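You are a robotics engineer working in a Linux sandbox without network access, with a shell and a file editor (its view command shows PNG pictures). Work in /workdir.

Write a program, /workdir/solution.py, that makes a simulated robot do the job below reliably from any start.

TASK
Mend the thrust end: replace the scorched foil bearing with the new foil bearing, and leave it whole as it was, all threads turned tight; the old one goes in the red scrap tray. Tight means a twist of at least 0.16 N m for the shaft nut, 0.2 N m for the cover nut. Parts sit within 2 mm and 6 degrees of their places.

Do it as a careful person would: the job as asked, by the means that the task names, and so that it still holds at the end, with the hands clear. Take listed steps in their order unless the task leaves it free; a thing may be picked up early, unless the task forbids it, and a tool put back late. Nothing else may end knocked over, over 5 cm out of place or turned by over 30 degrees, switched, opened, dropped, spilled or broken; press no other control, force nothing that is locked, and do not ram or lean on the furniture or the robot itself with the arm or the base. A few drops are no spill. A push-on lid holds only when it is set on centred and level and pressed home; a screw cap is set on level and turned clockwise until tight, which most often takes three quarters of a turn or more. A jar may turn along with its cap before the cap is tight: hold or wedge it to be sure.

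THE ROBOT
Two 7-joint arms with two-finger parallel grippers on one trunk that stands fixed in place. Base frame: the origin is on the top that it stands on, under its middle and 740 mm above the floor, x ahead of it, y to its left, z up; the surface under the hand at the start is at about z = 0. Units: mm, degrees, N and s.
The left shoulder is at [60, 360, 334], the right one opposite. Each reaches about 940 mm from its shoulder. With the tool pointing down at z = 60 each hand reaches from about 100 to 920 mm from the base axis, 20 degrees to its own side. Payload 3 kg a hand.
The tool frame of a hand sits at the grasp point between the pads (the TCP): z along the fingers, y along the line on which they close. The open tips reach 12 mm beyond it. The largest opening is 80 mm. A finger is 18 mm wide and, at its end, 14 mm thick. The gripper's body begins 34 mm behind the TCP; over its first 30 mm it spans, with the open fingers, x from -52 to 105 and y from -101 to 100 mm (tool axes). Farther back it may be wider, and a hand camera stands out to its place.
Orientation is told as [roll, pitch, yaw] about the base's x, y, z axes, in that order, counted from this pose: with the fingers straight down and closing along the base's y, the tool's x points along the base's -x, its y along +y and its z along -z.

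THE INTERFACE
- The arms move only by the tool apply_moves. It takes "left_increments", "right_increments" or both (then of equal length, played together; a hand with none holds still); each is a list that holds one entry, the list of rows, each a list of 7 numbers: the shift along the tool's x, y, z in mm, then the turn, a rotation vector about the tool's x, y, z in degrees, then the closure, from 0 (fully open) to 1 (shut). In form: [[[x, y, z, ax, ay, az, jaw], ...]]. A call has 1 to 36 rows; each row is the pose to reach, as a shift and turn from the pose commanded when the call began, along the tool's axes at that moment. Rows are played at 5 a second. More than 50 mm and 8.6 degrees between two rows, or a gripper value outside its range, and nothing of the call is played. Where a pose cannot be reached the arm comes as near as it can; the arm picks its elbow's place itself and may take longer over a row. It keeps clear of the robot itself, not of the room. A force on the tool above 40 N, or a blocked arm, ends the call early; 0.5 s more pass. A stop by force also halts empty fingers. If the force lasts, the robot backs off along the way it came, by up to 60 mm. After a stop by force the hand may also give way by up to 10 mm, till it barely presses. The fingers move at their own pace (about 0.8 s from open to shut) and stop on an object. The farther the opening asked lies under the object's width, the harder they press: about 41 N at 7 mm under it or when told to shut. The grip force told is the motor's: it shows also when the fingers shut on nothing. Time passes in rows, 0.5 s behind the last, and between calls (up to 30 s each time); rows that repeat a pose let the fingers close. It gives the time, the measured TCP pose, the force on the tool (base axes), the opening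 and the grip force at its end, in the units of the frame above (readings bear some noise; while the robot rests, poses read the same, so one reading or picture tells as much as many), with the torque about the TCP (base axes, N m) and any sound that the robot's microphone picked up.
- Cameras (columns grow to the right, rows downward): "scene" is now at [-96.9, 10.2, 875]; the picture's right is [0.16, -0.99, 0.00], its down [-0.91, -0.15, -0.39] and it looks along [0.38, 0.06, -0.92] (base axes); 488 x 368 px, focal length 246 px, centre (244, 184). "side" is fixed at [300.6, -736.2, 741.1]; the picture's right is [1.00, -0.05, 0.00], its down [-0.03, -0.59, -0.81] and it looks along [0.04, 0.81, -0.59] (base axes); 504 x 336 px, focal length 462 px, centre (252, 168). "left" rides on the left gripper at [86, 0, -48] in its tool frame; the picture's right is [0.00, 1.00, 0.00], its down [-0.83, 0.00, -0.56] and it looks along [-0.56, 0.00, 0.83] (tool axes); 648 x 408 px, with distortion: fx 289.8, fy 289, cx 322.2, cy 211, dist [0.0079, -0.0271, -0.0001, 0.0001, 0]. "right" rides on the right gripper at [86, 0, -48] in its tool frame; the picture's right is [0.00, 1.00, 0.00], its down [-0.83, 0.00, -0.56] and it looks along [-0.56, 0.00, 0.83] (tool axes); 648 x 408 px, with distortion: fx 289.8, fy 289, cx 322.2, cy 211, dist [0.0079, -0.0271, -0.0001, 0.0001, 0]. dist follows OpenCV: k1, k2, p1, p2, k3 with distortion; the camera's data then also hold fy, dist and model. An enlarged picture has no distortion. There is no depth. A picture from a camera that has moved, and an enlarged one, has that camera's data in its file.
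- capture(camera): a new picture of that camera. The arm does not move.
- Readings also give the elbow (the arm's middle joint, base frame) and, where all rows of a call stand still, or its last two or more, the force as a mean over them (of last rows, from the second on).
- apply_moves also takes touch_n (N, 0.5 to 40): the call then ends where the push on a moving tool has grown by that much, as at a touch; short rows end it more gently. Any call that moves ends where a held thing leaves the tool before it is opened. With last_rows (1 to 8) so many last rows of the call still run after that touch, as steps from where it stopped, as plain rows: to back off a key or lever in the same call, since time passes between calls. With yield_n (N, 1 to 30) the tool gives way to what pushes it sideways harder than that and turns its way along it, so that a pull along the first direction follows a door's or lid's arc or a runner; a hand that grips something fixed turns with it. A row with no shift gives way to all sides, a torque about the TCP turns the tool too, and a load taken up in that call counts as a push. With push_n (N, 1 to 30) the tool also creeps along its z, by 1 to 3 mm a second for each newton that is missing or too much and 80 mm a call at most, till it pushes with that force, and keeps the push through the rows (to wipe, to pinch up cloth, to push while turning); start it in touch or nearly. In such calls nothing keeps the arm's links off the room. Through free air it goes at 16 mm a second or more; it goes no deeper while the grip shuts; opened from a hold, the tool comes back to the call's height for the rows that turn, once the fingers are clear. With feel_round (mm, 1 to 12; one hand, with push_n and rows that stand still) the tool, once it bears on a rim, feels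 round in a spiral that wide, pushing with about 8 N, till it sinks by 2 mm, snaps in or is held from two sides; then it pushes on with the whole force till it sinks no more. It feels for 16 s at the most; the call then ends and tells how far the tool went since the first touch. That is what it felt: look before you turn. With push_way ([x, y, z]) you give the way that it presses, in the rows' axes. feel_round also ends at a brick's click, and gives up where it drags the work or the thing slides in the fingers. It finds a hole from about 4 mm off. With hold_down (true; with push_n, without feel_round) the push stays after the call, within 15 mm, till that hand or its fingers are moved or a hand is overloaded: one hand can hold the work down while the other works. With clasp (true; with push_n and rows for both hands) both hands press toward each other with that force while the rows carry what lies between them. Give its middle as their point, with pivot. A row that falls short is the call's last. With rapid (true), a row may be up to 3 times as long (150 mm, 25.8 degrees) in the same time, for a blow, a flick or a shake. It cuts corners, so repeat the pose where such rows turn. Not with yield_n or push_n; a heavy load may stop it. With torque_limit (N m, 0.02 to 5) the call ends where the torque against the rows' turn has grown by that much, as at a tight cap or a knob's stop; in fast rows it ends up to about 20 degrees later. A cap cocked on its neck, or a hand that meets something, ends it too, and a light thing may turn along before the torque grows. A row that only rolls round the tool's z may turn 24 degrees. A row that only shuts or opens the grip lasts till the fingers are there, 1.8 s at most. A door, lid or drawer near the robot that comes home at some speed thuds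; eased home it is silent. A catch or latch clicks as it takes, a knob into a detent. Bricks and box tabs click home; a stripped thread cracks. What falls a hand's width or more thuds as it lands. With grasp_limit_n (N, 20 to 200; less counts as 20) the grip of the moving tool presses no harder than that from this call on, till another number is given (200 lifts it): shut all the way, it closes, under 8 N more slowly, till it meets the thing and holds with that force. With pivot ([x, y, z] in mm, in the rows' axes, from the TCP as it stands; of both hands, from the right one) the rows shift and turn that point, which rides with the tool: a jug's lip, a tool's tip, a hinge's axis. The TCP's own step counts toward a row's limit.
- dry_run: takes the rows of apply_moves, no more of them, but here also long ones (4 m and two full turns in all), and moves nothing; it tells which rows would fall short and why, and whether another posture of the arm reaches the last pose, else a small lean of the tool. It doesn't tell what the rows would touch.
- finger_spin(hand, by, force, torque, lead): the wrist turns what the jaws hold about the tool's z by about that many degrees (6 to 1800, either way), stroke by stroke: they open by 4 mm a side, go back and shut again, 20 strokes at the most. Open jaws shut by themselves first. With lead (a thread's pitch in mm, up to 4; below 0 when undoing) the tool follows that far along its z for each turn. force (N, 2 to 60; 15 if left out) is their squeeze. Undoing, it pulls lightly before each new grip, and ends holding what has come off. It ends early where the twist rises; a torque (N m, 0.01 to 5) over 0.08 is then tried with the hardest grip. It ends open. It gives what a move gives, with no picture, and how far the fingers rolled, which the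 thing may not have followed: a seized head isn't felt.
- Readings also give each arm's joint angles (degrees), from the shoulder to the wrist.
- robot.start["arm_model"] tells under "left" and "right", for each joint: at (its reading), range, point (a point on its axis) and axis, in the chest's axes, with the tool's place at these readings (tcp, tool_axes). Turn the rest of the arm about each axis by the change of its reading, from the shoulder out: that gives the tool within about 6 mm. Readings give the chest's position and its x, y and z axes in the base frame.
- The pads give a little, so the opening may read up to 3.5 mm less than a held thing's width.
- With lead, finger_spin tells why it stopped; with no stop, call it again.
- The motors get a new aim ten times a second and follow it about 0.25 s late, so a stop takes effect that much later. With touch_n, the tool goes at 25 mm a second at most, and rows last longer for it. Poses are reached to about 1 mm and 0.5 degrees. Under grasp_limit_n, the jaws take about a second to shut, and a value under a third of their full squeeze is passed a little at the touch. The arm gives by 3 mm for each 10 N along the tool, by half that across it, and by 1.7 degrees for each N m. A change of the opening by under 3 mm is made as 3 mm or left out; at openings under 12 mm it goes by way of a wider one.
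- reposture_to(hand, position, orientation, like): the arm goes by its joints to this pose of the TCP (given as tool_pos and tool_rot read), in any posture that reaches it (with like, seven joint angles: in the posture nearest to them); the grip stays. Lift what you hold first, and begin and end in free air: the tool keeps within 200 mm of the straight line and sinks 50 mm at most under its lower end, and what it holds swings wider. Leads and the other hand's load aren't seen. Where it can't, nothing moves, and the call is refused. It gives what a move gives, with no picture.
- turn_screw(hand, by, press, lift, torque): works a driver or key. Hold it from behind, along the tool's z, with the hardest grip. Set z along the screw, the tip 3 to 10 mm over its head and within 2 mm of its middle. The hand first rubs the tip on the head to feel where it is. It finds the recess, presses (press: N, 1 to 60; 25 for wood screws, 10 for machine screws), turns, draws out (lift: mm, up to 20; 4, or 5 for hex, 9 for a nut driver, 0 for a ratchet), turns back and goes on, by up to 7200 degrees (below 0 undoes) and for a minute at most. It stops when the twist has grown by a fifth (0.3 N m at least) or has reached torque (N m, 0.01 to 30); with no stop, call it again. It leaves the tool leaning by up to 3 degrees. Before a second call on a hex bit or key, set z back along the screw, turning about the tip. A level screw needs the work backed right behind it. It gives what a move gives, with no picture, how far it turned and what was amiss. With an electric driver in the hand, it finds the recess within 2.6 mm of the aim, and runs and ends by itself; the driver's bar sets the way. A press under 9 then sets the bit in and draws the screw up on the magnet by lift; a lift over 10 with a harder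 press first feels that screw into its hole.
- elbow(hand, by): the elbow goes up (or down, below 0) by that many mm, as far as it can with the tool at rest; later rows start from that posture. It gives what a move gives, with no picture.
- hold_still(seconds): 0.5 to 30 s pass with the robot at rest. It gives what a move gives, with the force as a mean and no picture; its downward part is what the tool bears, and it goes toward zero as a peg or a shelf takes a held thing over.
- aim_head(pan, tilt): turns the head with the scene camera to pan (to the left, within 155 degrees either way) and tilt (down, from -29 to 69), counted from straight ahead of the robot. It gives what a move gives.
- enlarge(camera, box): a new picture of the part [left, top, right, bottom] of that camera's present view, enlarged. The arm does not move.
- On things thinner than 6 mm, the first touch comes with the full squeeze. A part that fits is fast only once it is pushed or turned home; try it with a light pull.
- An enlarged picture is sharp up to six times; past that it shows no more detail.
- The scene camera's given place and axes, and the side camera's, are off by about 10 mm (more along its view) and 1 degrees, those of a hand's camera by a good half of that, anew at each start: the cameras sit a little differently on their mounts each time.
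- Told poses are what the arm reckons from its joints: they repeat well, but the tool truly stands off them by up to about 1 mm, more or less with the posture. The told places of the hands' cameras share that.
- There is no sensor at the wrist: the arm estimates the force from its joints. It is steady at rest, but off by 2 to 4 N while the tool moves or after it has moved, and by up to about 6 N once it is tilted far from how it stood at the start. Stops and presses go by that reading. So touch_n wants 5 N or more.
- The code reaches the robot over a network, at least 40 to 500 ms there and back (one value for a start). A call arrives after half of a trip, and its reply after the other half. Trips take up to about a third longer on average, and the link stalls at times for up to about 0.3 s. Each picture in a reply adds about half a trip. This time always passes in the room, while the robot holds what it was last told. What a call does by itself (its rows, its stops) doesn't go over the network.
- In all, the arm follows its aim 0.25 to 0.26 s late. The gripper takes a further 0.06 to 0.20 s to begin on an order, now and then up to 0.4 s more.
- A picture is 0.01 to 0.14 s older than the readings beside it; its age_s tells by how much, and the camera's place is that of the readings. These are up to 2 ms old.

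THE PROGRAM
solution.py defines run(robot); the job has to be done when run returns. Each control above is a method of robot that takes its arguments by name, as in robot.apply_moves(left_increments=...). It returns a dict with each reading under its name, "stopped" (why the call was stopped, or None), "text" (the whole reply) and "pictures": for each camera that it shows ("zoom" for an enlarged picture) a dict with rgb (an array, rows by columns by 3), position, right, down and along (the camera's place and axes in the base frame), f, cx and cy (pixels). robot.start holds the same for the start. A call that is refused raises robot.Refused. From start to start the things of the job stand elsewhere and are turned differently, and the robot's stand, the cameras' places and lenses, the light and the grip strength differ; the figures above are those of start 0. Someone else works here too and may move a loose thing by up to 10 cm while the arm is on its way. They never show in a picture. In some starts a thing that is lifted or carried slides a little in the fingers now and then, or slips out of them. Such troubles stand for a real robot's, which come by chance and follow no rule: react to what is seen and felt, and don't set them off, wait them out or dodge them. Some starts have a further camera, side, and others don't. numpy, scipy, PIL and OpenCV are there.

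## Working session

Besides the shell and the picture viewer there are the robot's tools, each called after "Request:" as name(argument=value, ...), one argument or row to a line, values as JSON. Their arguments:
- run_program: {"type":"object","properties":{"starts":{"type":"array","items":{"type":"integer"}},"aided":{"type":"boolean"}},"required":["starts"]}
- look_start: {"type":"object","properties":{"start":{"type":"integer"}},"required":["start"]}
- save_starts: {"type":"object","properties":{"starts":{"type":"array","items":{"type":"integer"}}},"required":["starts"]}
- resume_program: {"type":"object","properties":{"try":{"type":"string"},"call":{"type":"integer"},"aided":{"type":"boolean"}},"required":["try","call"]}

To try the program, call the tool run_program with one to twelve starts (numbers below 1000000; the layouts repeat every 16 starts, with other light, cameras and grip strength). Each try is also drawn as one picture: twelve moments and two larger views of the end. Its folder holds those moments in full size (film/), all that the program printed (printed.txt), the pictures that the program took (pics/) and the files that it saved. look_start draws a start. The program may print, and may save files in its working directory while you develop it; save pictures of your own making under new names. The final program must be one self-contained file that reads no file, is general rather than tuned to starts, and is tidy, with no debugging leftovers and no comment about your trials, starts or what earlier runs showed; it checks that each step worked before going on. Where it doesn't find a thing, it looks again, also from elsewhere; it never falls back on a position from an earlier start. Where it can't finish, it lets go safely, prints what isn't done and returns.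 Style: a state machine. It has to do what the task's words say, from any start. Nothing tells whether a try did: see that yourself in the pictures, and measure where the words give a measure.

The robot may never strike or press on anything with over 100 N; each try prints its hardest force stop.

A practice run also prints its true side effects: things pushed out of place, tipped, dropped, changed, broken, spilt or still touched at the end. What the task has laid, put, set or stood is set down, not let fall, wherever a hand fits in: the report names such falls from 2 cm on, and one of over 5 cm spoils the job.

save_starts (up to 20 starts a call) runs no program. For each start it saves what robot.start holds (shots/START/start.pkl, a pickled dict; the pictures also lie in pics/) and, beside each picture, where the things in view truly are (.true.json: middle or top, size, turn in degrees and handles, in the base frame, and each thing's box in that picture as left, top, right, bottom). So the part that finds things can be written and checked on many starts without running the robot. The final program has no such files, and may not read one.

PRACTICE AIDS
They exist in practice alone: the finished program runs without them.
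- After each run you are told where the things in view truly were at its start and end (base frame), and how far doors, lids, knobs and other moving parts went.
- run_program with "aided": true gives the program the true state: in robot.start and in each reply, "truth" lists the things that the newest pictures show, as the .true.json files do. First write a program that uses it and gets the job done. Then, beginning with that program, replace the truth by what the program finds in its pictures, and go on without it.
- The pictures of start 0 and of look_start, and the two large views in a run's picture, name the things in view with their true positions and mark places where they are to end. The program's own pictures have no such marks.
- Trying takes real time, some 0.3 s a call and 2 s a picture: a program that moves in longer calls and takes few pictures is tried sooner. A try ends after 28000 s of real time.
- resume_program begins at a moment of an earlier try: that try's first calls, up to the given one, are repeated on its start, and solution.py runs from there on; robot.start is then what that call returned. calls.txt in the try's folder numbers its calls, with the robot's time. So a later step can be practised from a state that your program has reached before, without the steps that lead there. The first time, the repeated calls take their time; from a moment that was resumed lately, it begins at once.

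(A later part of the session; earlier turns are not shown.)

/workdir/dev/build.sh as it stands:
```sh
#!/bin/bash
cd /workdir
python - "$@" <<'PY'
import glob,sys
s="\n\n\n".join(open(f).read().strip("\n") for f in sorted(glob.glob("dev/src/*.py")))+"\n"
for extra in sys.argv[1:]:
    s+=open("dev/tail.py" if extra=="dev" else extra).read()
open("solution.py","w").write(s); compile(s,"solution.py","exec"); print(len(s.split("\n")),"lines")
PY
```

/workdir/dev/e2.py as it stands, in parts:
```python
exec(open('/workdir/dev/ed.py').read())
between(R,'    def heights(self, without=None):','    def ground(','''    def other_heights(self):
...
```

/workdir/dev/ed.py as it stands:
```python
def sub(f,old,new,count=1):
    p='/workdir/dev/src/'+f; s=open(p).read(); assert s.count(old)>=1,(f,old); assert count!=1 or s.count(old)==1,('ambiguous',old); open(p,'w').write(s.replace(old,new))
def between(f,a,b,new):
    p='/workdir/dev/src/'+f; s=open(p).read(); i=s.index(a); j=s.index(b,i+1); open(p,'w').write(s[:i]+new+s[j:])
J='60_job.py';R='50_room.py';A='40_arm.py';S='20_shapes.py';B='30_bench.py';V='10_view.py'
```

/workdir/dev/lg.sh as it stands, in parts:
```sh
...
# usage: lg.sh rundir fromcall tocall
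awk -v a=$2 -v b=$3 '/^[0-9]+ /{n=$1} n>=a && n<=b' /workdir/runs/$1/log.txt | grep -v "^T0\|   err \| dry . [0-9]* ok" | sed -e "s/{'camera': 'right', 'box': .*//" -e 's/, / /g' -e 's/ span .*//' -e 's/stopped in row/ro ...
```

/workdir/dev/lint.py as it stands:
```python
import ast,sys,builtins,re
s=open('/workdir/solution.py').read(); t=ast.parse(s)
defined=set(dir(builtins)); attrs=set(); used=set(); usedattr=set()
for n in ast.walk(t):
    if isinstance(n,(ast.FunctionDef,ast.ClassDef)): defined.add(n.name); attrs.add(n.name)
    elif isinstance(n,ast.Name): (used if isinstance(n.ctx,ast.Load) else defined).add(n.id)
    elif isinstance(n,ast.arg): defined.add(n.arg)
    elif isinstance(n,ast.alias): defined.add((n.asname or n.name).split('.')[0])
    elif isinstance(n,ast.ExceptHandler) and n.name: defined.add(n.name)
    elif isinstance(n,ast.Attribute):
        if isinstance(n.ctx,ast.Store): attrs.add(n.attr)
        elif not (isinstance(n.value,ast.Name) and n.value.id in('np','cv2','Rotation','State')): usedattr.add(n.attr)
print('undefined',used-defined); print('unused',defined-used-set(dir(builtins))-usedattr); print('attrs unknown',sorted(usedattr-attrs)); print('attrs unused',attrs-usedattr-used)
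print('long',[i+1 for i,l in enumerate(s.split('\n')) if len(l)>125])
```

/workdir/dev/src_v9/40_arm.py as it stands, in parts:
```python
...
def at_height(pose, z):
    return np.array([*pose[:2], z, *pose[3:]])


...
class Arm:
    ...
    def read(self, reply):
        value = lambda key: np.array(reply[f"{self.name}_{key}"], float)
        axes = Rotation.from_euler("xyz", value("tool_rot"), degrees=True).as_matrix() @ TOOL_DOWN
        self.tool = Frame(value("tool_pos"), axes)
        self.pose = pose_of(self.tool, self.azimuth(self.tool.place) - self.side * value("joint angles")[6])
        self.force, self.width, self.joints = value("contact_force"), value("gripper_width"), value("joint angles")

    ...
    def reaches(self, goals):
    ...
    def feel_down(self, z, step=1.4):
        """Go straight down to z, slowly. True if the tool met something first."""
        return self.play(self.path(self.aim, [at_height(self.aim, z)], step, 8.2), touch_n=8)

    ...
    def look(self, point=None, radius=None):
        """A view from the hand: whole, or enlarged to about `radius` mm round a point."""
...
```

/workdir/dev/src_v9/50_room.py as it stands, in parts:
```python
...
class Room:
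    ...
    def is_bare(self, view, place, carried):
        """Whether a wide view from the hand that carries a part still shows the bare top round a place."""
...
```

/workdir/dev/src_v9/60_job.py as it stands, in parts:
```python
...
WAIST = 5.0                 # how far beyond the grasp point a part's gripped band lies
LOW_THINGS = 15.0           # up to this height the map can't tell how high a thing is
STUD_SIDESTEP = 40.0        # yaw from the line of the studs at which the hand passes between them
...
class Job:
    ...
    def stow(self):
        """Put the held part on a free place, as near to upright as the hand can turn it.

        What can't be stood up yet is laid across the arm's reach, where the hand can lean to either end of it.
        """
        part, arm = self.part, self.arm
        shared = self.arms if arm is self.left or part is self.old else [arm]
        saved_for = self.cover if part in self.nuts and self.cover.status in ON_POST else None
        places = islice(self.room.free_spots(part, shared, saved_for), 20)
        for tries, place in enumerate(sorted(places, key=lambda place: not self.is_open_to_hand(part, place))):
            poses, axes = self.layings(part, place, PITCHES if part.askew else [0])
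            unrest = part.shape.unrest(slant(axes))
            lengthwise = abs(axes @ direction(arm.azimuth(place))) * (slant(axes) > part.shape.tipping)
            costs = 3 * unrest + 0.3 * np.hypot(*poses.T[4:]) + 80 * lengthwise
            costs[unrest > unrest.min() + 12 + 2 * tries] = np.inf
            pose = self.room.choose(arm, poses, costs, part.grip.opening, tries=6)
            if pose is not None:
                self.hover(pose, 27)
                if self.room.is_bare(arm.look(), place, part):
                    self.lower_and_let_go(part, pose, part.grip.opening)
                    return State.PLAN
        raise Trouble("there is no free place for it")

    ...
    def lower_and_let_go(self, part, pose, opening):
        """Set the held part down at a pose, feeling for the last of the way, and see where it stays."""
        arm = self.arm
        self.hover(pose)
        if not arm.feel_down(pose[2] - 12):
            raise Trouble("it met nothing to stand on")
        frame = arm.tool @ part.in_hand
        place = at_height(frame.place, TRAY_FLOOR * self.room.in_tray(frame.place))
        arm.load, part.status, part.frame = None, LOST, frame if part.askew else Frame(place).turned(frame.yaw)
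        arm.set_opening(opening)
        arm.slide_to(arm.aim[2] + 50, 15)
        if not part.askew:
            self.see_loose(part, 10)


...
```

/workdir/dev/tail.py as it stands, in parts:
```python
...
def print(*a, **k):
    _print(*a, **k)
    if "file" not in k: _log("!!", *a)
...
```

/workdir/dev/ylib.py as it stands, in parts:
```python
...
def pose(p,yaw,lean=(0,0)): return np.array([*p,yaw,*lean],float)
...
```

```bash
cd /workdir; grep -n "^!!\|^==\|LIES\|GRASP" runs/033_start116/log.txt | cut -c1-170 | head -60; for r in 115 118; do echo == $r; grep -n "passed its limit" runs/033_start$r/log.txt | cut -c1-330; done
```

```text
1:== SURVEY  t 0 real 0
33:== CALIBRATE  t 35.4 real 26
117:== MAP  t 70.0 real 80
120:== UNSCREW right cover nut t 70.0 real 99
167:== STOW right cover nut t 160.1 real 181
179:== UNSCREW left cover nut t 175.1 real 202
222:== STOW left cover nut t 251.1 real 276
234:== LIFT_OFF cover t 267.9 real 299
244:== STOW cover t 280.6 real 309
247:!! stow (cover): the held thing left the tool
248:== RECOVER cover t 286.2 real 316
253:== SEARCH cover t 289.9 real 318
334:LIES cover(468,-219,37)t135?
335:== RECORD new bearing t 386.1 real 402
372:== UNSCREW shaft nut t 432.5 real 435
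417:== STOW shaft nut t 508.2 real 503
429:== LIFT_OFF runner t 525.0 real 525
439:== STOW runner t 537.0 real 534
451:== LIFT_OFF scorched bearing t 552.8 real 552
462:== SCRAP scorched bearing t 571.7 real 565
475:== FETCH new bearing t 585.1 real 579
477:   GRASP right 0 [149.98  50.99  30.5  130.    -0.    -0.  ] (30.5, 49, 62, 0.0) 0.5s
492:== SEAT new bearing t 599.9 real 590
510:== FETCH runner t 624.8 real 612
512:   GRASP right 0 [ 410.13 -340.06   20.5    95.     -0.     -0.  ] (20.5, 23.5, 40, 0.0) 0.5s
527:== SEAT runner t 640.6 real 622
542:== FETCH shaft nut t 658.5 real 638
544:   GRASP right 0 [ 329.28 -128.22   14.5   130.     -0.     -0.  ] (14.5, 25, 34, 0.0) 0.5s
559:== SEAT shaft nut t 672.4 real 649
571:== TIGHTEN shaft nut t 682.1 real 658
616:!! the shaft nut holds 0.16 N m
617:== FETCH cover t 765.4 real 730
619:   GRASP right 0 [ 451.33 -210.44   61.55  153.64   -0.     -0.  ] (18, 65.5, 80.0, 0.0) 4.4s
634:== STOW cover t 786.2 real 747
644:== SEARCH cover t 804.4 real 767
657:LIES cover(355,-204,34)t90?
658:== FETCH cover t 814.6 real 778
660:   GRASP right 0 [ 324.55 -180.12   37.77  141.76  -30.94  -39.27] (80, 25.5, 42, 0.0) 4.9s
675:== STOW cover t 839.6 real 797
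685:== SEARCH cover t 854.4 real 815
698:LIES cover(360,-201,40)t0?
699:== FETCH cover t 864.5 real 826
701:   GRASP right 0 [ 359.84 -201.33   73.    -75.      0.      0.  ] (73, 25.5, 42, 0.0) 0.5s
716:== SEAT cover t 887.5 real 840
729:== FETCH right cover nut t 904.9 real 854
731:   GRASP right 0 [199.94 130.4   14.5   95.    -0.    -0.  ] (14.5, 25, 34, 0.0) 0.4s
746:== SEAT right cover nut t 918.4 real 864
758:== TIGHTEN right cover nut t 929.1 real 876
803:!! the right cover nut holds 0.2 N m
804:== FETCH left cover nut t 1010.8 real 948
806:   GRASP right 0 [ 230.43 -100.11   14.5    90.     -0.      0.  ] (14.5, 25, 34, 0.0) 0.4s
821:== SEAT left cover nut t 1027.4 real 958
833:== TIGHTEN left cover nut t 1038.0 real 970
878:!! the left cover nut holds 0.2 N m
879:== INSPECT left cover nut t 1118.1 real 1042
886:== RETIRE  t 1125.9 real 1046
887:!! The bearing is replaced and the thrust end is whole.
== 115
420:257 t=572.1 r n=28 {'touch_n': 14} p [260.3, -30.4, 84.8] [0.0, 0.0, 135.3] F [0.1, -0.9, -2.7] Tz 0.18 w 48.7 g 47.9 ['stopped in row 19 (right hand): the force on the tool passed its limit at 40 N (the readings are from after the stop); the commanded pose is now the measured one'] q [7, 10, 46, 158, -24, 17, -60]
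421:258 t=573.2 r n=6 {'touch_n': 8} p [260.5, -30.3, 84.9] [0.0, 0.1, 135.2] F [0.4, -0.6, -2.7] Tz 0.17 w 48.7 g 48.0 ['stopped in row 2 (right hand): the force on the tool passed its limit at 40 N (the readings are from after the stop); the commanded pose is now the measured one'] q [7, 10, 46, 158, -24, 17, -60]
455:279 t=616.5 r n=33 {'touch_n': 8} p [260.0, -29.9, 104.3] [0.0, -0.1, 50.0] F [2.5, -1.6, -0.3] Tz 0.12 w 23.3 g 47.7 ['stopped in row 30 (right hand): the force on the tool passed its limit at 40 N (the readings are from after the stop); the commanded pose is now the measured one'] q [28, 2, 30, 159, -4, 19, 11]
== 118
629:389 t=906.6 r n=15  p [260.0, -30.1, 118.7] [0.0, 0.1, -148.7] F [-0.2, -1.7, -1.5] Tz 0.48 w 25.2 g 48.5 ['stopped in row 5 (right hand): the force on the tool passed its limit at 40 N (the readings are from after the stop); the commanded pose is now the measured one'] q [32, -1, 27, 159, 1, 22, -153]
630:!! tighten (shaft nut): the force on the tool passed its limit at 40 N
```

```bash
cd /workdir; sed -n '493,526p;759,824p' runs/033_start108/log.txt | grep -v "   err \|dry . [0-9]* ok" | sed -e "s/{'camera': 'right', 'box': .*//" -e 's/, / /g' -e 's/ span .*//' -e 's/  */ /g' | cut -c1-330
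```

```text
== SEAT runner t 688.9 real 644
305 t=696.3 r n=30 p [261.5 -29.9 153.9] [-0.1 -0.2 50.1] F [0.3 0.0 -1.2] Tz 0.01 w 23.1 g 47.7 q [4 -13 59 158 22 31 -7]
306 enlarge 
 fit RUNNER [261.93 -30.16 133.63] yaw 50.1 tilt 0.2 score 0.52 moved [ 0. -0.46 -0.53] g1 0.1s
307 t=698.2 r n=3 p [261.7 -29.9 142.6] [-0.1 -0.2 50.1] F [0.5 -0.4 -0.8] Tz 0.11 w 23.1 g 47.8 q [1 -10 61 158 19 28 -5]
308 t=699.5 r n=2 p [261.7 -29.9 142.6] [-0.1 -0.2 50.1] F [0.6 -0.2 -0.7] Tz 0.11 w 23.1 g 48.0 q [1 -10 61 158 19 28 -5]
309 t=706.2 r n=33 {'touch_n': 8} p [260.6 -30.2 105.4] [0.2 0.1 50.1] F [0.1 -0.2 0.5] Tz 0.02 w 23.1 g 47.3 ["stopped in row 29 (right hand): the force on the tool changed by as much as was asked; the commanded pose now lies on the row's line as far along as the tool got"] q [-9 5 65 158 -12 20 17]
310 t=707.2 r n=2 p [260.6 -29.9 104.5] [0.2 0.1 50.1] F [0.5 0.4 1.9] Tz 0.09 w 39.9 g 0.0 ['stopped in row 1 (right hand): the force on the tool passed its limit at 65 N (the readings are from after the stop); the commanded pose is now the measured one'] q [-8 5 64 158 -13 20 18]
!! seat (runner): the force on the tool passed its limit at 65 N
== RECOVER runner t 707.2 real 664
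311 t=708.5 r n=0 {'seconds': 0.5} p [260.7 -30.0 104.6] [0.2 0.1 50.1] F [0.5 0.6 2.1] Tz 0.08 w 23.1 g 47.1 q [-8 5 64 158 -13 20 18]
312 t=710.0 r n=2 p [260.6 -30.0 104.5] [0.2 0.1 50.1] F [0.0 0.4 1.1] Tz 0.1 w 40.3 g 0.0 q [-8 5 64 158 -13 20 18]
314 t=712.2 r n=5 p [260.7 -30.0 148.1] [0.2 0.1 50.1] F [-1.0 -0.7 0.7] Tz 0.02 w 40.3 g 0.0 q [-1 -13 64 158 24 30 -8]
316 t=716.9 r n=17 p [510.7 -359.6 420.1] [-0.1 0.0 0.2] F [1.1 1.8 0.0] Tz 0.06 w 40.3 g 0.2 q [-31 -22 27 126 10 74 -9]
317 t=718.9 r n=0 {'hand': 'right' 'position': [509.8 -359.9 420.0] 'orientation': [0 0 0] 'like': [0 -20 0 125 0 75 0]} p [509.6 -359.9 420.2] [-0.2 0.0 0.2] F [0.9 0.9 0.1] Tz -0.05 w 40.3 g 0.1 q [0 -20 0 127 0 73 0]
== SEARCH runner t 718.9 real 672
 examine [260.94 -29.61 94. ]
318 t=723.2 r n=17 p [261.2 -29.7 205.0] [-0.1 -0.1 33.5] F [1.9 1.3 0.7] Tz 0.27 w 40.3 g 0.1 q [29 -18 31 157 14 40 15]
319 enlarge 
320 t=729.2 r n=23 p [260.8 -29.5 204.8] [-0.1 0.1 173.7] F [0.2 -0.1 0.5] Tz -0.03 w 40.3 g 0.0 q [50 -16 9 157 4 38 -118]
321 enlarge 
 fit RUNNER [261.61 -29.52 84.05] yaw -89.9 tilt 0.0 score 0.46 moved [ 0.67 0.08 -16.35] g1 0.3s
 fit RUNNER [261.47 -29.56 83.98] yaw -89.8 tilt 0.5 score 0.46 moved [-0.14 -0.04 -0.07] g1 0.3s
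 EXAM runner 0.46 false [261.56 -29.53 93.98] 1
LIES runne(261,-30,94)t0P?
== STOW right cover nut t 1050.8 real 923
469 t=1060.4 r n=29 p [275.6 253.0 63.9] [0.0 49.8 29.8] F [0.8 0.8 -0.3] Tz -0.06 w 24.8 g 47.5 q [57 75 12 40 15 107 34]
470 capture {'camera': 'right'}
471 t=1062.5 r n=3 p [275.7 252.5 35.9] [0.0 50.1 30.0] F [0.3 -0.6 0.1] Tz -0.09 w 24.8 g 48.1 q [58 84 13 27 14 111 35]
472 t=1065.7 r n=22 {'touch_n': 8} p [274.5 251.3 22.7] [0.2 49.8 30.1] F [1.6 0.3 -0.4] Tz -0.06 w 24.8 g 48.1 ['right hand out of reach approached as far as the arm can: row 12 (row 12: the arm is stretched; short by 3.0 mm and 0.0 degrees)'] q [56 89 25 22 2 112 37]
!! stow (right cover nut): out of reach
== RECOVER right cover nut t 1065.7 real 939
473 t=1067.1 r n=0 {'seconds': 0.5} p [274.6 251.2 22.4] [0.2 49.8 30.1] F [1.8 0.4 -0.3] Tz -0.02 w 24.8 g 48.0 q [56 89 25 22 2 112 37]
475 t=1069.0 r n=3 p [275.1 251.6 37.0] [0.2 49.7 30.1] F [1.4 0.9 -1.7] Tz -0.06 w 24.8 g 47.8 q [52 81 27 38 1 106 38]
== STOW right cover nut t 1069.0 real 942
477 t=1073.1 r n=3 p [276.5 253.1 63.1] [-0.4 50.0 29.6] F [2.4 0.3 -1.4] Tz -0.13 w 24.8 g 47.5 q [52 78 28 38 1 108 39]
478 capture {'camera': 'right'}
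479 t=1075.1 r n=3 p [275.7 252.5 36.0] [-0.5 50.0 29.6] F [2.1 0.8 -0.2] Tz 0.0 w 24.8 g 48.2 q [54 85 28 29 0 110 38]
480 t=1078.3 r n=22 {'touch_n': 8} p [274.7 251.1 21.2] [-0.4 49.9 29.6] F [2.3 0.9 -0.1] Tz 0.05 w 24.8 g 47.7 ['right hand out of reach approached as far as the arm can: row 12 (row 12: the arm is stretched; short by 3.0 mm and 0.0 degrees)'] q [55 87 27 26 0 110 38]
!! stow (right cover nut): out of reach
== RECOVER right cover nut t 1078.3 real 953
481 t=1079.7 r n=0 {'seconds': 0.5} p [274.8 251.2 21.3] [-0.4 49.9 29.6] F [2.2 1.0 0.1] Tz 0.04 w 24.8 g 48.2 q [55 87 27 26 0 110 38]
483 t=1081.7 r n=3 p [274.8 250.4 37.7] [-0.5 50.0 29.5] F [2.0 0.6 -2.5] Tz -0.09 w 24.8 g 47.7 q [52 81 27 37 1 107 38]
== STOW right cover nut t 1081.7 real 955
484 dry r 16 right hand would fall short: row 9 10 11 12 13 14 15 16 (row 9: the arm would meet the other arm; short by 9.0 mm and 11.0 degrees; no clear posture reaches the last pose from here; it does wit
486 t=1086.1 r n=3 p [276.9 253.3 63.8] [0.5 50.0 30.3] F [1.3 -0.5 -0.8] Tz -0.24 w 24.8 g 47.9 q [51 78 28 38 2 108 38]
487 capture {'camera': 'right'}
488 t=1088.3 r n=3 p [275.2 252.8 36.2] [0.1 50.0 30.1] F [2.1 1.2 -1.0] Tz 0.05 w 24.8 g 47.9 q [53 83 27 32 1 109 38]
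489 t=1091.9 r n=22 {'touch_n': 8} p [274.2 251.0 19.4] [0.1 49.9 30.1] F [1.0 -0.1 -1.6] Tz 0.03 w 24.8 g 47.9 ['right hand out of reach approached as far as the arm can: row 14 (row 14: the arm is stretched; short by 3.0 mm and 0.0 degrees)'] q [56 89 27 22 0 112 37]
!! stow (right cover nut): out of reach
== RECOVER right cover nut t 1091.9 real 967
490 t=1093.2 r n=0 {'seconds': 0.5} p [274.5 251.0 19.5] [0.2 49.8 30.0] F [1.2 0.1 -1.6] Tz 0.03 w 24.8 g 47.9 q [56 89 27 22 0 112 37]
492 t=1095.1 r n=3 p [275.2 250.7 37.7] [0.1 50.0 30.0] F [1.7 -0.1 -2.5] Tz -0.28 w 24.8 g 47.2 q [52 81 28 37 0 106 38]
== STOW right cover nut t 1095.1 real 969
493 dry r 16 right hand would fall short: row 9 10 11 12 13 14 15 16 (row 9: the arm would meet the other arm; short by 9.0 mm and 11.0 degrees; no clear posture reaches the last pose from here; it does wit
495 t=1099.7 r n=3 p [276.3 253.2 64.1] [0.1 49.9 30.0] F [2.5 1.4 -2.0] Tz -0.22 w 24.8 g 48.3 q [51 78 28 39 1 108 38]
496 capture {'camera': 'right'}
497 t=1101.6 r n=3 p [276.0 252.3 36.9] [0.1 49.9 30.0] F [2.0 0.8 -0.2] Tz -0.09 w 24.8 g 47.7 q [53 83 28 32 1 109 38]
498 t=1105.3 r n=22 {'touch_n': 8} p [275.1 250.9 19.1] [0.2 49.8 30.0] F [2.4 0.5 0.6] Tz -0.05 w 24.8 g 48.0 ['right hand out of reach approached as far as the arm can: row 14 (row 14: the arm is stretched; short by 3.0 mm and 0.0 degrees)'] q [56 89 28 22 0 112 37]
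!! stow (right cover nut): out of reach
== RECOVER right cover nut t 1105.3 real 981
499 t=1106.7 r n=0 {'seconds': 0.5} p [275.1 251.0 19.1] [0.2 49.8 30.0] F [2.3 0.6 0.6] Tz -0.03 w 24.8 g 48.2 q [56 89 28 22 0 112 37]
501 t=1108.5 r n=3 p [275.2 250.5 38.4] [0.3 49.7 30.0] F [2.0 0.2 -1.2] Tz -0.22 w 24.8 g 48.2 q [51 80 28 39 1 105 38]
== STOW right cover nut t 1108.5 real 983
502 dry r 16 right hand would fall short: row 9 10 11 12 13 14 15 16 (row 9: the arm would meet the other arm; short by 9.0 mm and 11.0 degrees; no clear posture reaches the last pose from here; it does wit
503 dry r 5 right hand would fall short: row 5 (row 5: the arm is stretched; short by 11.0 mm and 0.0 degrees; no clear posture reaches the last pose from here; it does with the tool turned by [11.0 -6.0 -8.0] 
505 t=1114.3 r n=8 p [276.7 252.3 63.3] [-0.3 50.0 19.9] F [1.5 0.1 -3.0] Tz -0.24 w 24.8 g 48.2 q [45 70 29 56 6 95 44]
506 capture {'camera': 'right'}
507 t=1116.3 r n=3 p [276.6 252.1 36.8] [-0.4 50.0 19.9] F [2.0 -0.3 0.1] Tz -0.09 w 24.8 g 47.8 q [46 74 28 54 5 94 43]
508 t=1120.6 r n=22 {'touch_n': 8} p [277.0 252.9 19.1] [-0.3 49.9 19.9] F [2.4 0.4 0.9] Tz -0.06 w 24.8 g 48.0 ["stopped in row 17 (right hand): the force on the tool changed by as much as was asked; the commanded pose now lies on the row's line as far along as the tool got"] q [47 76 28 51 5 94 43]
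509 t=1122.0 r n=2 p [276.3 252.1 18.8] [-0.3 50.0 19.9] F [2.3 1.0 0.4] Tz -0.04 w 34.0 g 0.1 q [47 76 28 52 5 94 43]
510 t=1123.9 r n=5 p [276.3 251.9 69.0] [-0.3 49.9 19.9] F [0.6 1.9 -1.2] Tz 0.05 w 34.0 g 0.1 q [45 69 29 57 6 95 44]
```

```bash
cd /workdir; sed -n '612,650p' runs/033_start118/log.txt | grep -v "   err \|dry . [0-9]* ok" | sed -e "s/{'camera': 'right', 'box': .*//" -e 's/, / /g' -e 's/ span .*//' -e 's/  */ /g' | cut -c1-230
```

```text
 fit SHAFT_NUT [260.8 -30.09 107.69] yaw -90.0 tilt 0.0 score 0.64 moved [ 0. 0.45 -0.04] g1 0.1s
377 t=872.4 r n=15 p [259.8 -29.8 121.8] [0.0 0.0 -46.3] F [0.1 -0.7 -0.7] Tz 0.33 w 24.4 g 47.9 q [26 -2 34 159 3 23 103]
378 t=876.5 r n=15 p [260.6 -29.5 121.7] [-0.1 0.1 -105.9] F [0.2 -0.3 -0.7] Tz 0.17 w 34.5 g 0.0 q [34 -2 25 159 2 22 -197]
379 enlarge 
 fit SHAFT_NUT [260.64 -30.04 106.7 ] yaw -90.0 tilt 0.0 score 0.64 moved [-0. 0.28 0.16] g1 0.1s
380 t=881.3 r n=15 p [259.7 -29.6 120.9] [-0.1 0.1 -46.5] F [-3.2 -2.1 0.2] Tz 0.23 w 24.6 g 48.3 q [26 -1 33 159 2 22 104]
381 t=885.9 r n=15 p [260.5 -29.8 120.7] [-0.1 0.1 -106.3] F [0.6 0.0 -1.5] Tz 0.12 w 34.5 g 0.1 q [34 -1 25 159 2 22 -196]
382 enlarge 
 fit SHAFT_NUT [260.8 -30.08 105.37] yaw -90.0 tilt 0.0 score 0.65 moved [-0. 0.45 0.49] g1 0.1s
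383 t=890.9 r n=15 p [260.0 -29.7 119.7] [-0.1 0.1 -46.3] F [-2.2 -2.6 1.0] Tz 0.14 w 24.9 g 47.3 q [27 -1 32 159 2 22 104]
384 t=895.0 r n=15 p [260.5 -30.2 118.7] [-0.1 0.1 -106.2] F [-0.5 -1.7 -0.5] Tz 0.15 w 33.9 g 0.1 q [33 -1 26 159 1 22 -196]
385 enlarge 
 fit SHAFT_NUT [260.72 -30.06 104.5 ] yaw -90.0 tilt 0.0 score 0.64 moved [0. 0.36 0.04] g1 0.1s
386 t=900.0 r n=15 p [260.0 -30.1 118.7] [0.0 -0.3 -45.9] F [-0.1 -0.8 0.9] Tz 0.33 w 24.9 g 47.6 q [28 -1 31 159 1 22 104]
387 t=904.0 r n=15 p [260.6 -29.8 118.6] [-0.1 0.1 -106.3] F [-0.1 -0.8 -1.1] Tz 0.06 w 33.9 g 0.0 q [33 -1 26 159 1 22 -196]
388 enlarge 
 fit SHAFT_NUT [260.79 -30.08 104.22] yaw -90.0 tilt 0.0 score 0.63 moved [-0. 0.44 -0.56] g1 0.1s
389 t=906.6 r n=15 p [260.0 -30.1 118.7] [0.0 0.1 -148.7] F [-0.2 -1.7 -1.5] Tz 0.48 w 25.2 g 48.5 ['stopped in row 5 (right hand): the force on the tool passed its limit at 40 N (the readings are from after the stop); the command
!! tighten (shaft nut): the force on the tool passed its limit at 40 N
== RECOVER shaft nut t 906.6 real 805
390 t=908.0 r n=0 {'seconds': 0.5} p [260.0 -30.1 118.7] [0.0 0.1 -148.7] F [0.0 -1.8 -1.4] Tz 0.45 w 25.2 g 48.1 q [32 -1 27 159 1 22 -153]
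391 t=909.5 r n=2 p [260.0 -30.0 118.6] [0.0 0.1 -148.7] F [-0.1 -1.7 -1.4] Tz 0.3 w 34.2 g 0.0 q [32 -1 27 159 1 22 -153]
393 t=911.7 r n=4 p [259.8 -30.3 147.4] [0.0 0.1 -148.7] F [-0.2 -1.5 -1.7] Tz 0.06 w 34.2 g 0.2 q [34 -7 26 159 7 28 -157]
== SEARCH shaft nut t 911.7 real 808
 examine [260.37 -29.96 111.72]
394 t=918.0 r n=27 p [260.5 -29.8 205.1] [-0.1 -0.1 33.4] F [0.7 -0.8 -1.6] Tz 0.19 w 34.2 g 0.1 q [12 -23 50 156 27 42 6]
395 enlarge 
396 t=924.1 r n=23 p [260.8 -29.3 205.4] [0.0 0.1 173.4] F [-0.6 -1.9 -0.2] Tz 0.32 w 34.2 g 0.1 q [34 -17 26 157 12 39 -123]
397 enlarge 
 fit SHAFT_NUT [260.51 -29.98 104.4 ] yaw -90.0 tilt 0.0 score 0.47 moved [ 0.14 -0.03 -6. ] g1 0.2s
 fit SHAFT_NUT [260.6 -30.04 104.39] yaw -90.0 tilt 0.5 score 0.47 moved [ 0.1 -0.05 -0.01] g1 0.2s
 EXAM nut 0.47 false [260.56 -30. 111.89] 0
LIES shaft(260,-30,112)t0P?
== TIGHTEN shaft nut t 924.1 real 816
398 t=926.4 r n=2 p [260.8 -29.3 205.4] [0.0 0.1 173.4] F [-0.5 -1.9 -0.4] Tz 0.31 w 34.2 g 0.0 q [34 -17 26 157 12 39 -123]
399 t=928.9 r n=8 p [260.2 -29.8 144.3] [0.2 -0.1 -166.4] F [0.0 -0.4 0.0] Tz 0.26 w 34.2 g 0.0 q [35 -6 25 159 6 27 -139]
```

View /workdir/runs/033_start116/film.png

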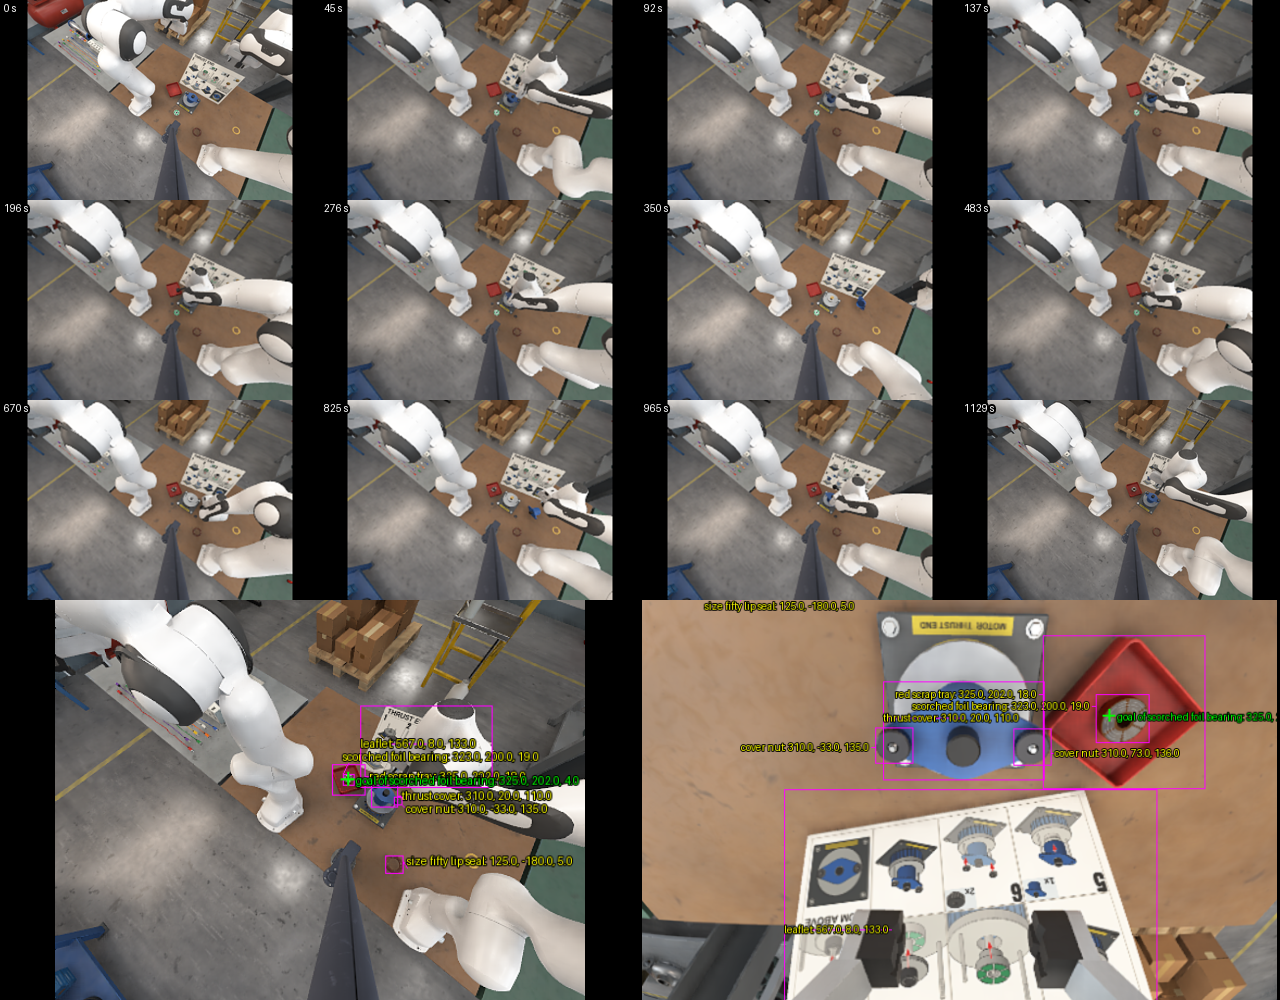

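```bash
cd /workdir; ls runs/033_start116/film; grep -h "passed its limit at" runs/02[4-9]_*/log.txt runs/03[0-9]_*/log.txt | grep -v '^!!' | grep -o "limit at [0-9]* N" | sort | uniq -c | sort -k4 -n; grep "passed its limit at \(4[5-9]\|[5-9][0-9]\|1[0-9][0-9]\) N" runs/02[4-9]_*/log.txt runs/03[0-9]_*/log.txt | grep -v ':!!' | sed -e 's/, / /g' -e 's/(the readings.*one.\]//' -e 's/stopped in//; s/(right hand): the force on the tool passed its//' | cut -c6-230; python3 -c "
import pickle; s=pickle.load(open('shots/0/start.pkl','rb')); print(s['arm_model']['right']['range'])"
```

```text
00_0s.png
01_45s.png
02_92s.png
03_137s.png
04_196s.png
05_276s.png
06_350s.png
07_483s.png
08_670s.png
09_825s.png
10_965s.png
11_1129s.png
     18 limit at 40 N
      1 limit at 41 N
      1 limit at 63 N
      1 limit at 65 N
      1 limit at 78 N
024_start15/log.txt:288 t=556.1 r n=16 {'push_n': 14} p [310.0 20.0 83.1] [0.0 -0.6 54.5] F [-0.9 -2.2 -1.0] Tz -0.03 w 49.6 g 47.1 [' row 14  limit at 78 N 
029_start85/log.txt:536 t=1037.4 r n=8  p [325.1 -31.9 152.2] [0.2 1.5 -152.3] F [6.1 -5.3 2.2] Tz 0.31 w 33.4 g 0.1 [' row 7  limit at 63 N  q [20 -2 31 153 1 28 -157]
033_start108/log.txt:310 t=707.2 r n=2  p [260.6 -29.9 104.5] [0.2 0.1 50.1] F [0.5 0.4 1.9] Tz 0.09 w 39.9 g 0.0 [' row 1  limit at 65 N  q [-8 5 64 158 -13 20 18]
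[[-164.0, 164.0], [-99.0, 99.0], [-164.0, 164.0], [6.0, 174.0], [-164.0, 164.0], [-33.0, 179.0], [-209.0, 119.0]]
```

```bash
cd /workdir; python3 - <<'EOF'
from PIL import Image
import glob
fs=sorted(glob.glob('runs/033_start116/film/*'))
print(fs)
sel=[f for f in fs if 'scene' in f or True][5:11]
ims=[Image.open(f).convert('RGB') for f in sel]
print([i.size for i in ims])
W,H=ims[0].size
out=Image.new('RGB',(3*400,2*330))
for k,i in enumerate(ims):
    out.paste(i.crop((int(W*.5),int(H*.2),int(W*.9),int(H*.64))).resize((400,330),Image.LANCZOS),((k%3)*400,(k//3)*330))
out.save('pics/l116.png')
EOF
```

```text
['runs/033_start116/film/00_0s.png', 'runs/033_start116/film/01_45s.png', 'runs/033_start116/film/02_92s.png', 'runs/033_start116/film/03_137s.png', 'runs/033_start116/film/04_196s.png', 'runs/033_start116/film/05_276s.png', 'runs/033_start116/film/06_350s.png', 'runs/033_start116/film/07_483s.png', 'runs/033_start116/film/08_670s.png', 'runs/033_start116/film/09_825s.png', 'runs/033_start116/film/10_965s.png', 'runs/033_start116/film/11_1129s.png']
[(640, 400), (640, 400), (640, 400), (640, 400), (640, 400), (640, 400)]
```

View /workdir/pics/l116.png

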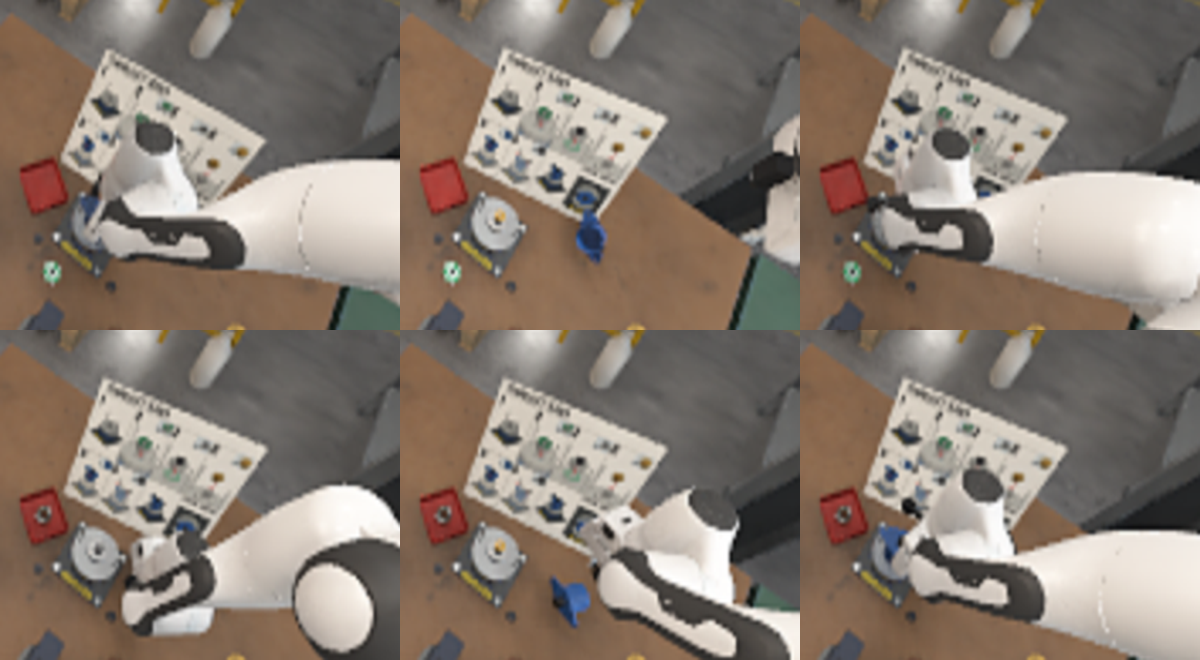

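```bash
cd /workdir; cat > /tmp/e3.py <<'EOF'
exec(open('/workdir/dev/ed.py').read())
sub(J,'''                if self.room.is_bare(arm.look(), place, part):
''','''                if arm.reaches([at_height(pose, pose[2] - OVERTRAVEL)]) and self.room.is_bare(arm.look(), place, part):
''')
sub(J,'''        if not arm.feel_down(pose[2] - 12):''','''        if not arm.feel_down(pose[2] - OVERTRAVEL):''')
sub(J,'''LOW_THINGS = 15.0 ''','''OVERTRAVEL = 12.0           # how far below its expected height the hand feels for the ground
LOW_THINGS = 15.0 ''')
EOF
python3 /tmp/e3.py && dev/build.sh && python3 dev/lint.py | tail -1; dev/build.sh dev; grep -h -o -i "[a-z ]*\(crack\|thud\|click\|sound\|microphone\)[a-z :]*" runs/03[23]_*/log.txt | sort | uniq -c | sort -rn | head
```

```text
1772 lines
long []
1867 lines
      2  thud
```

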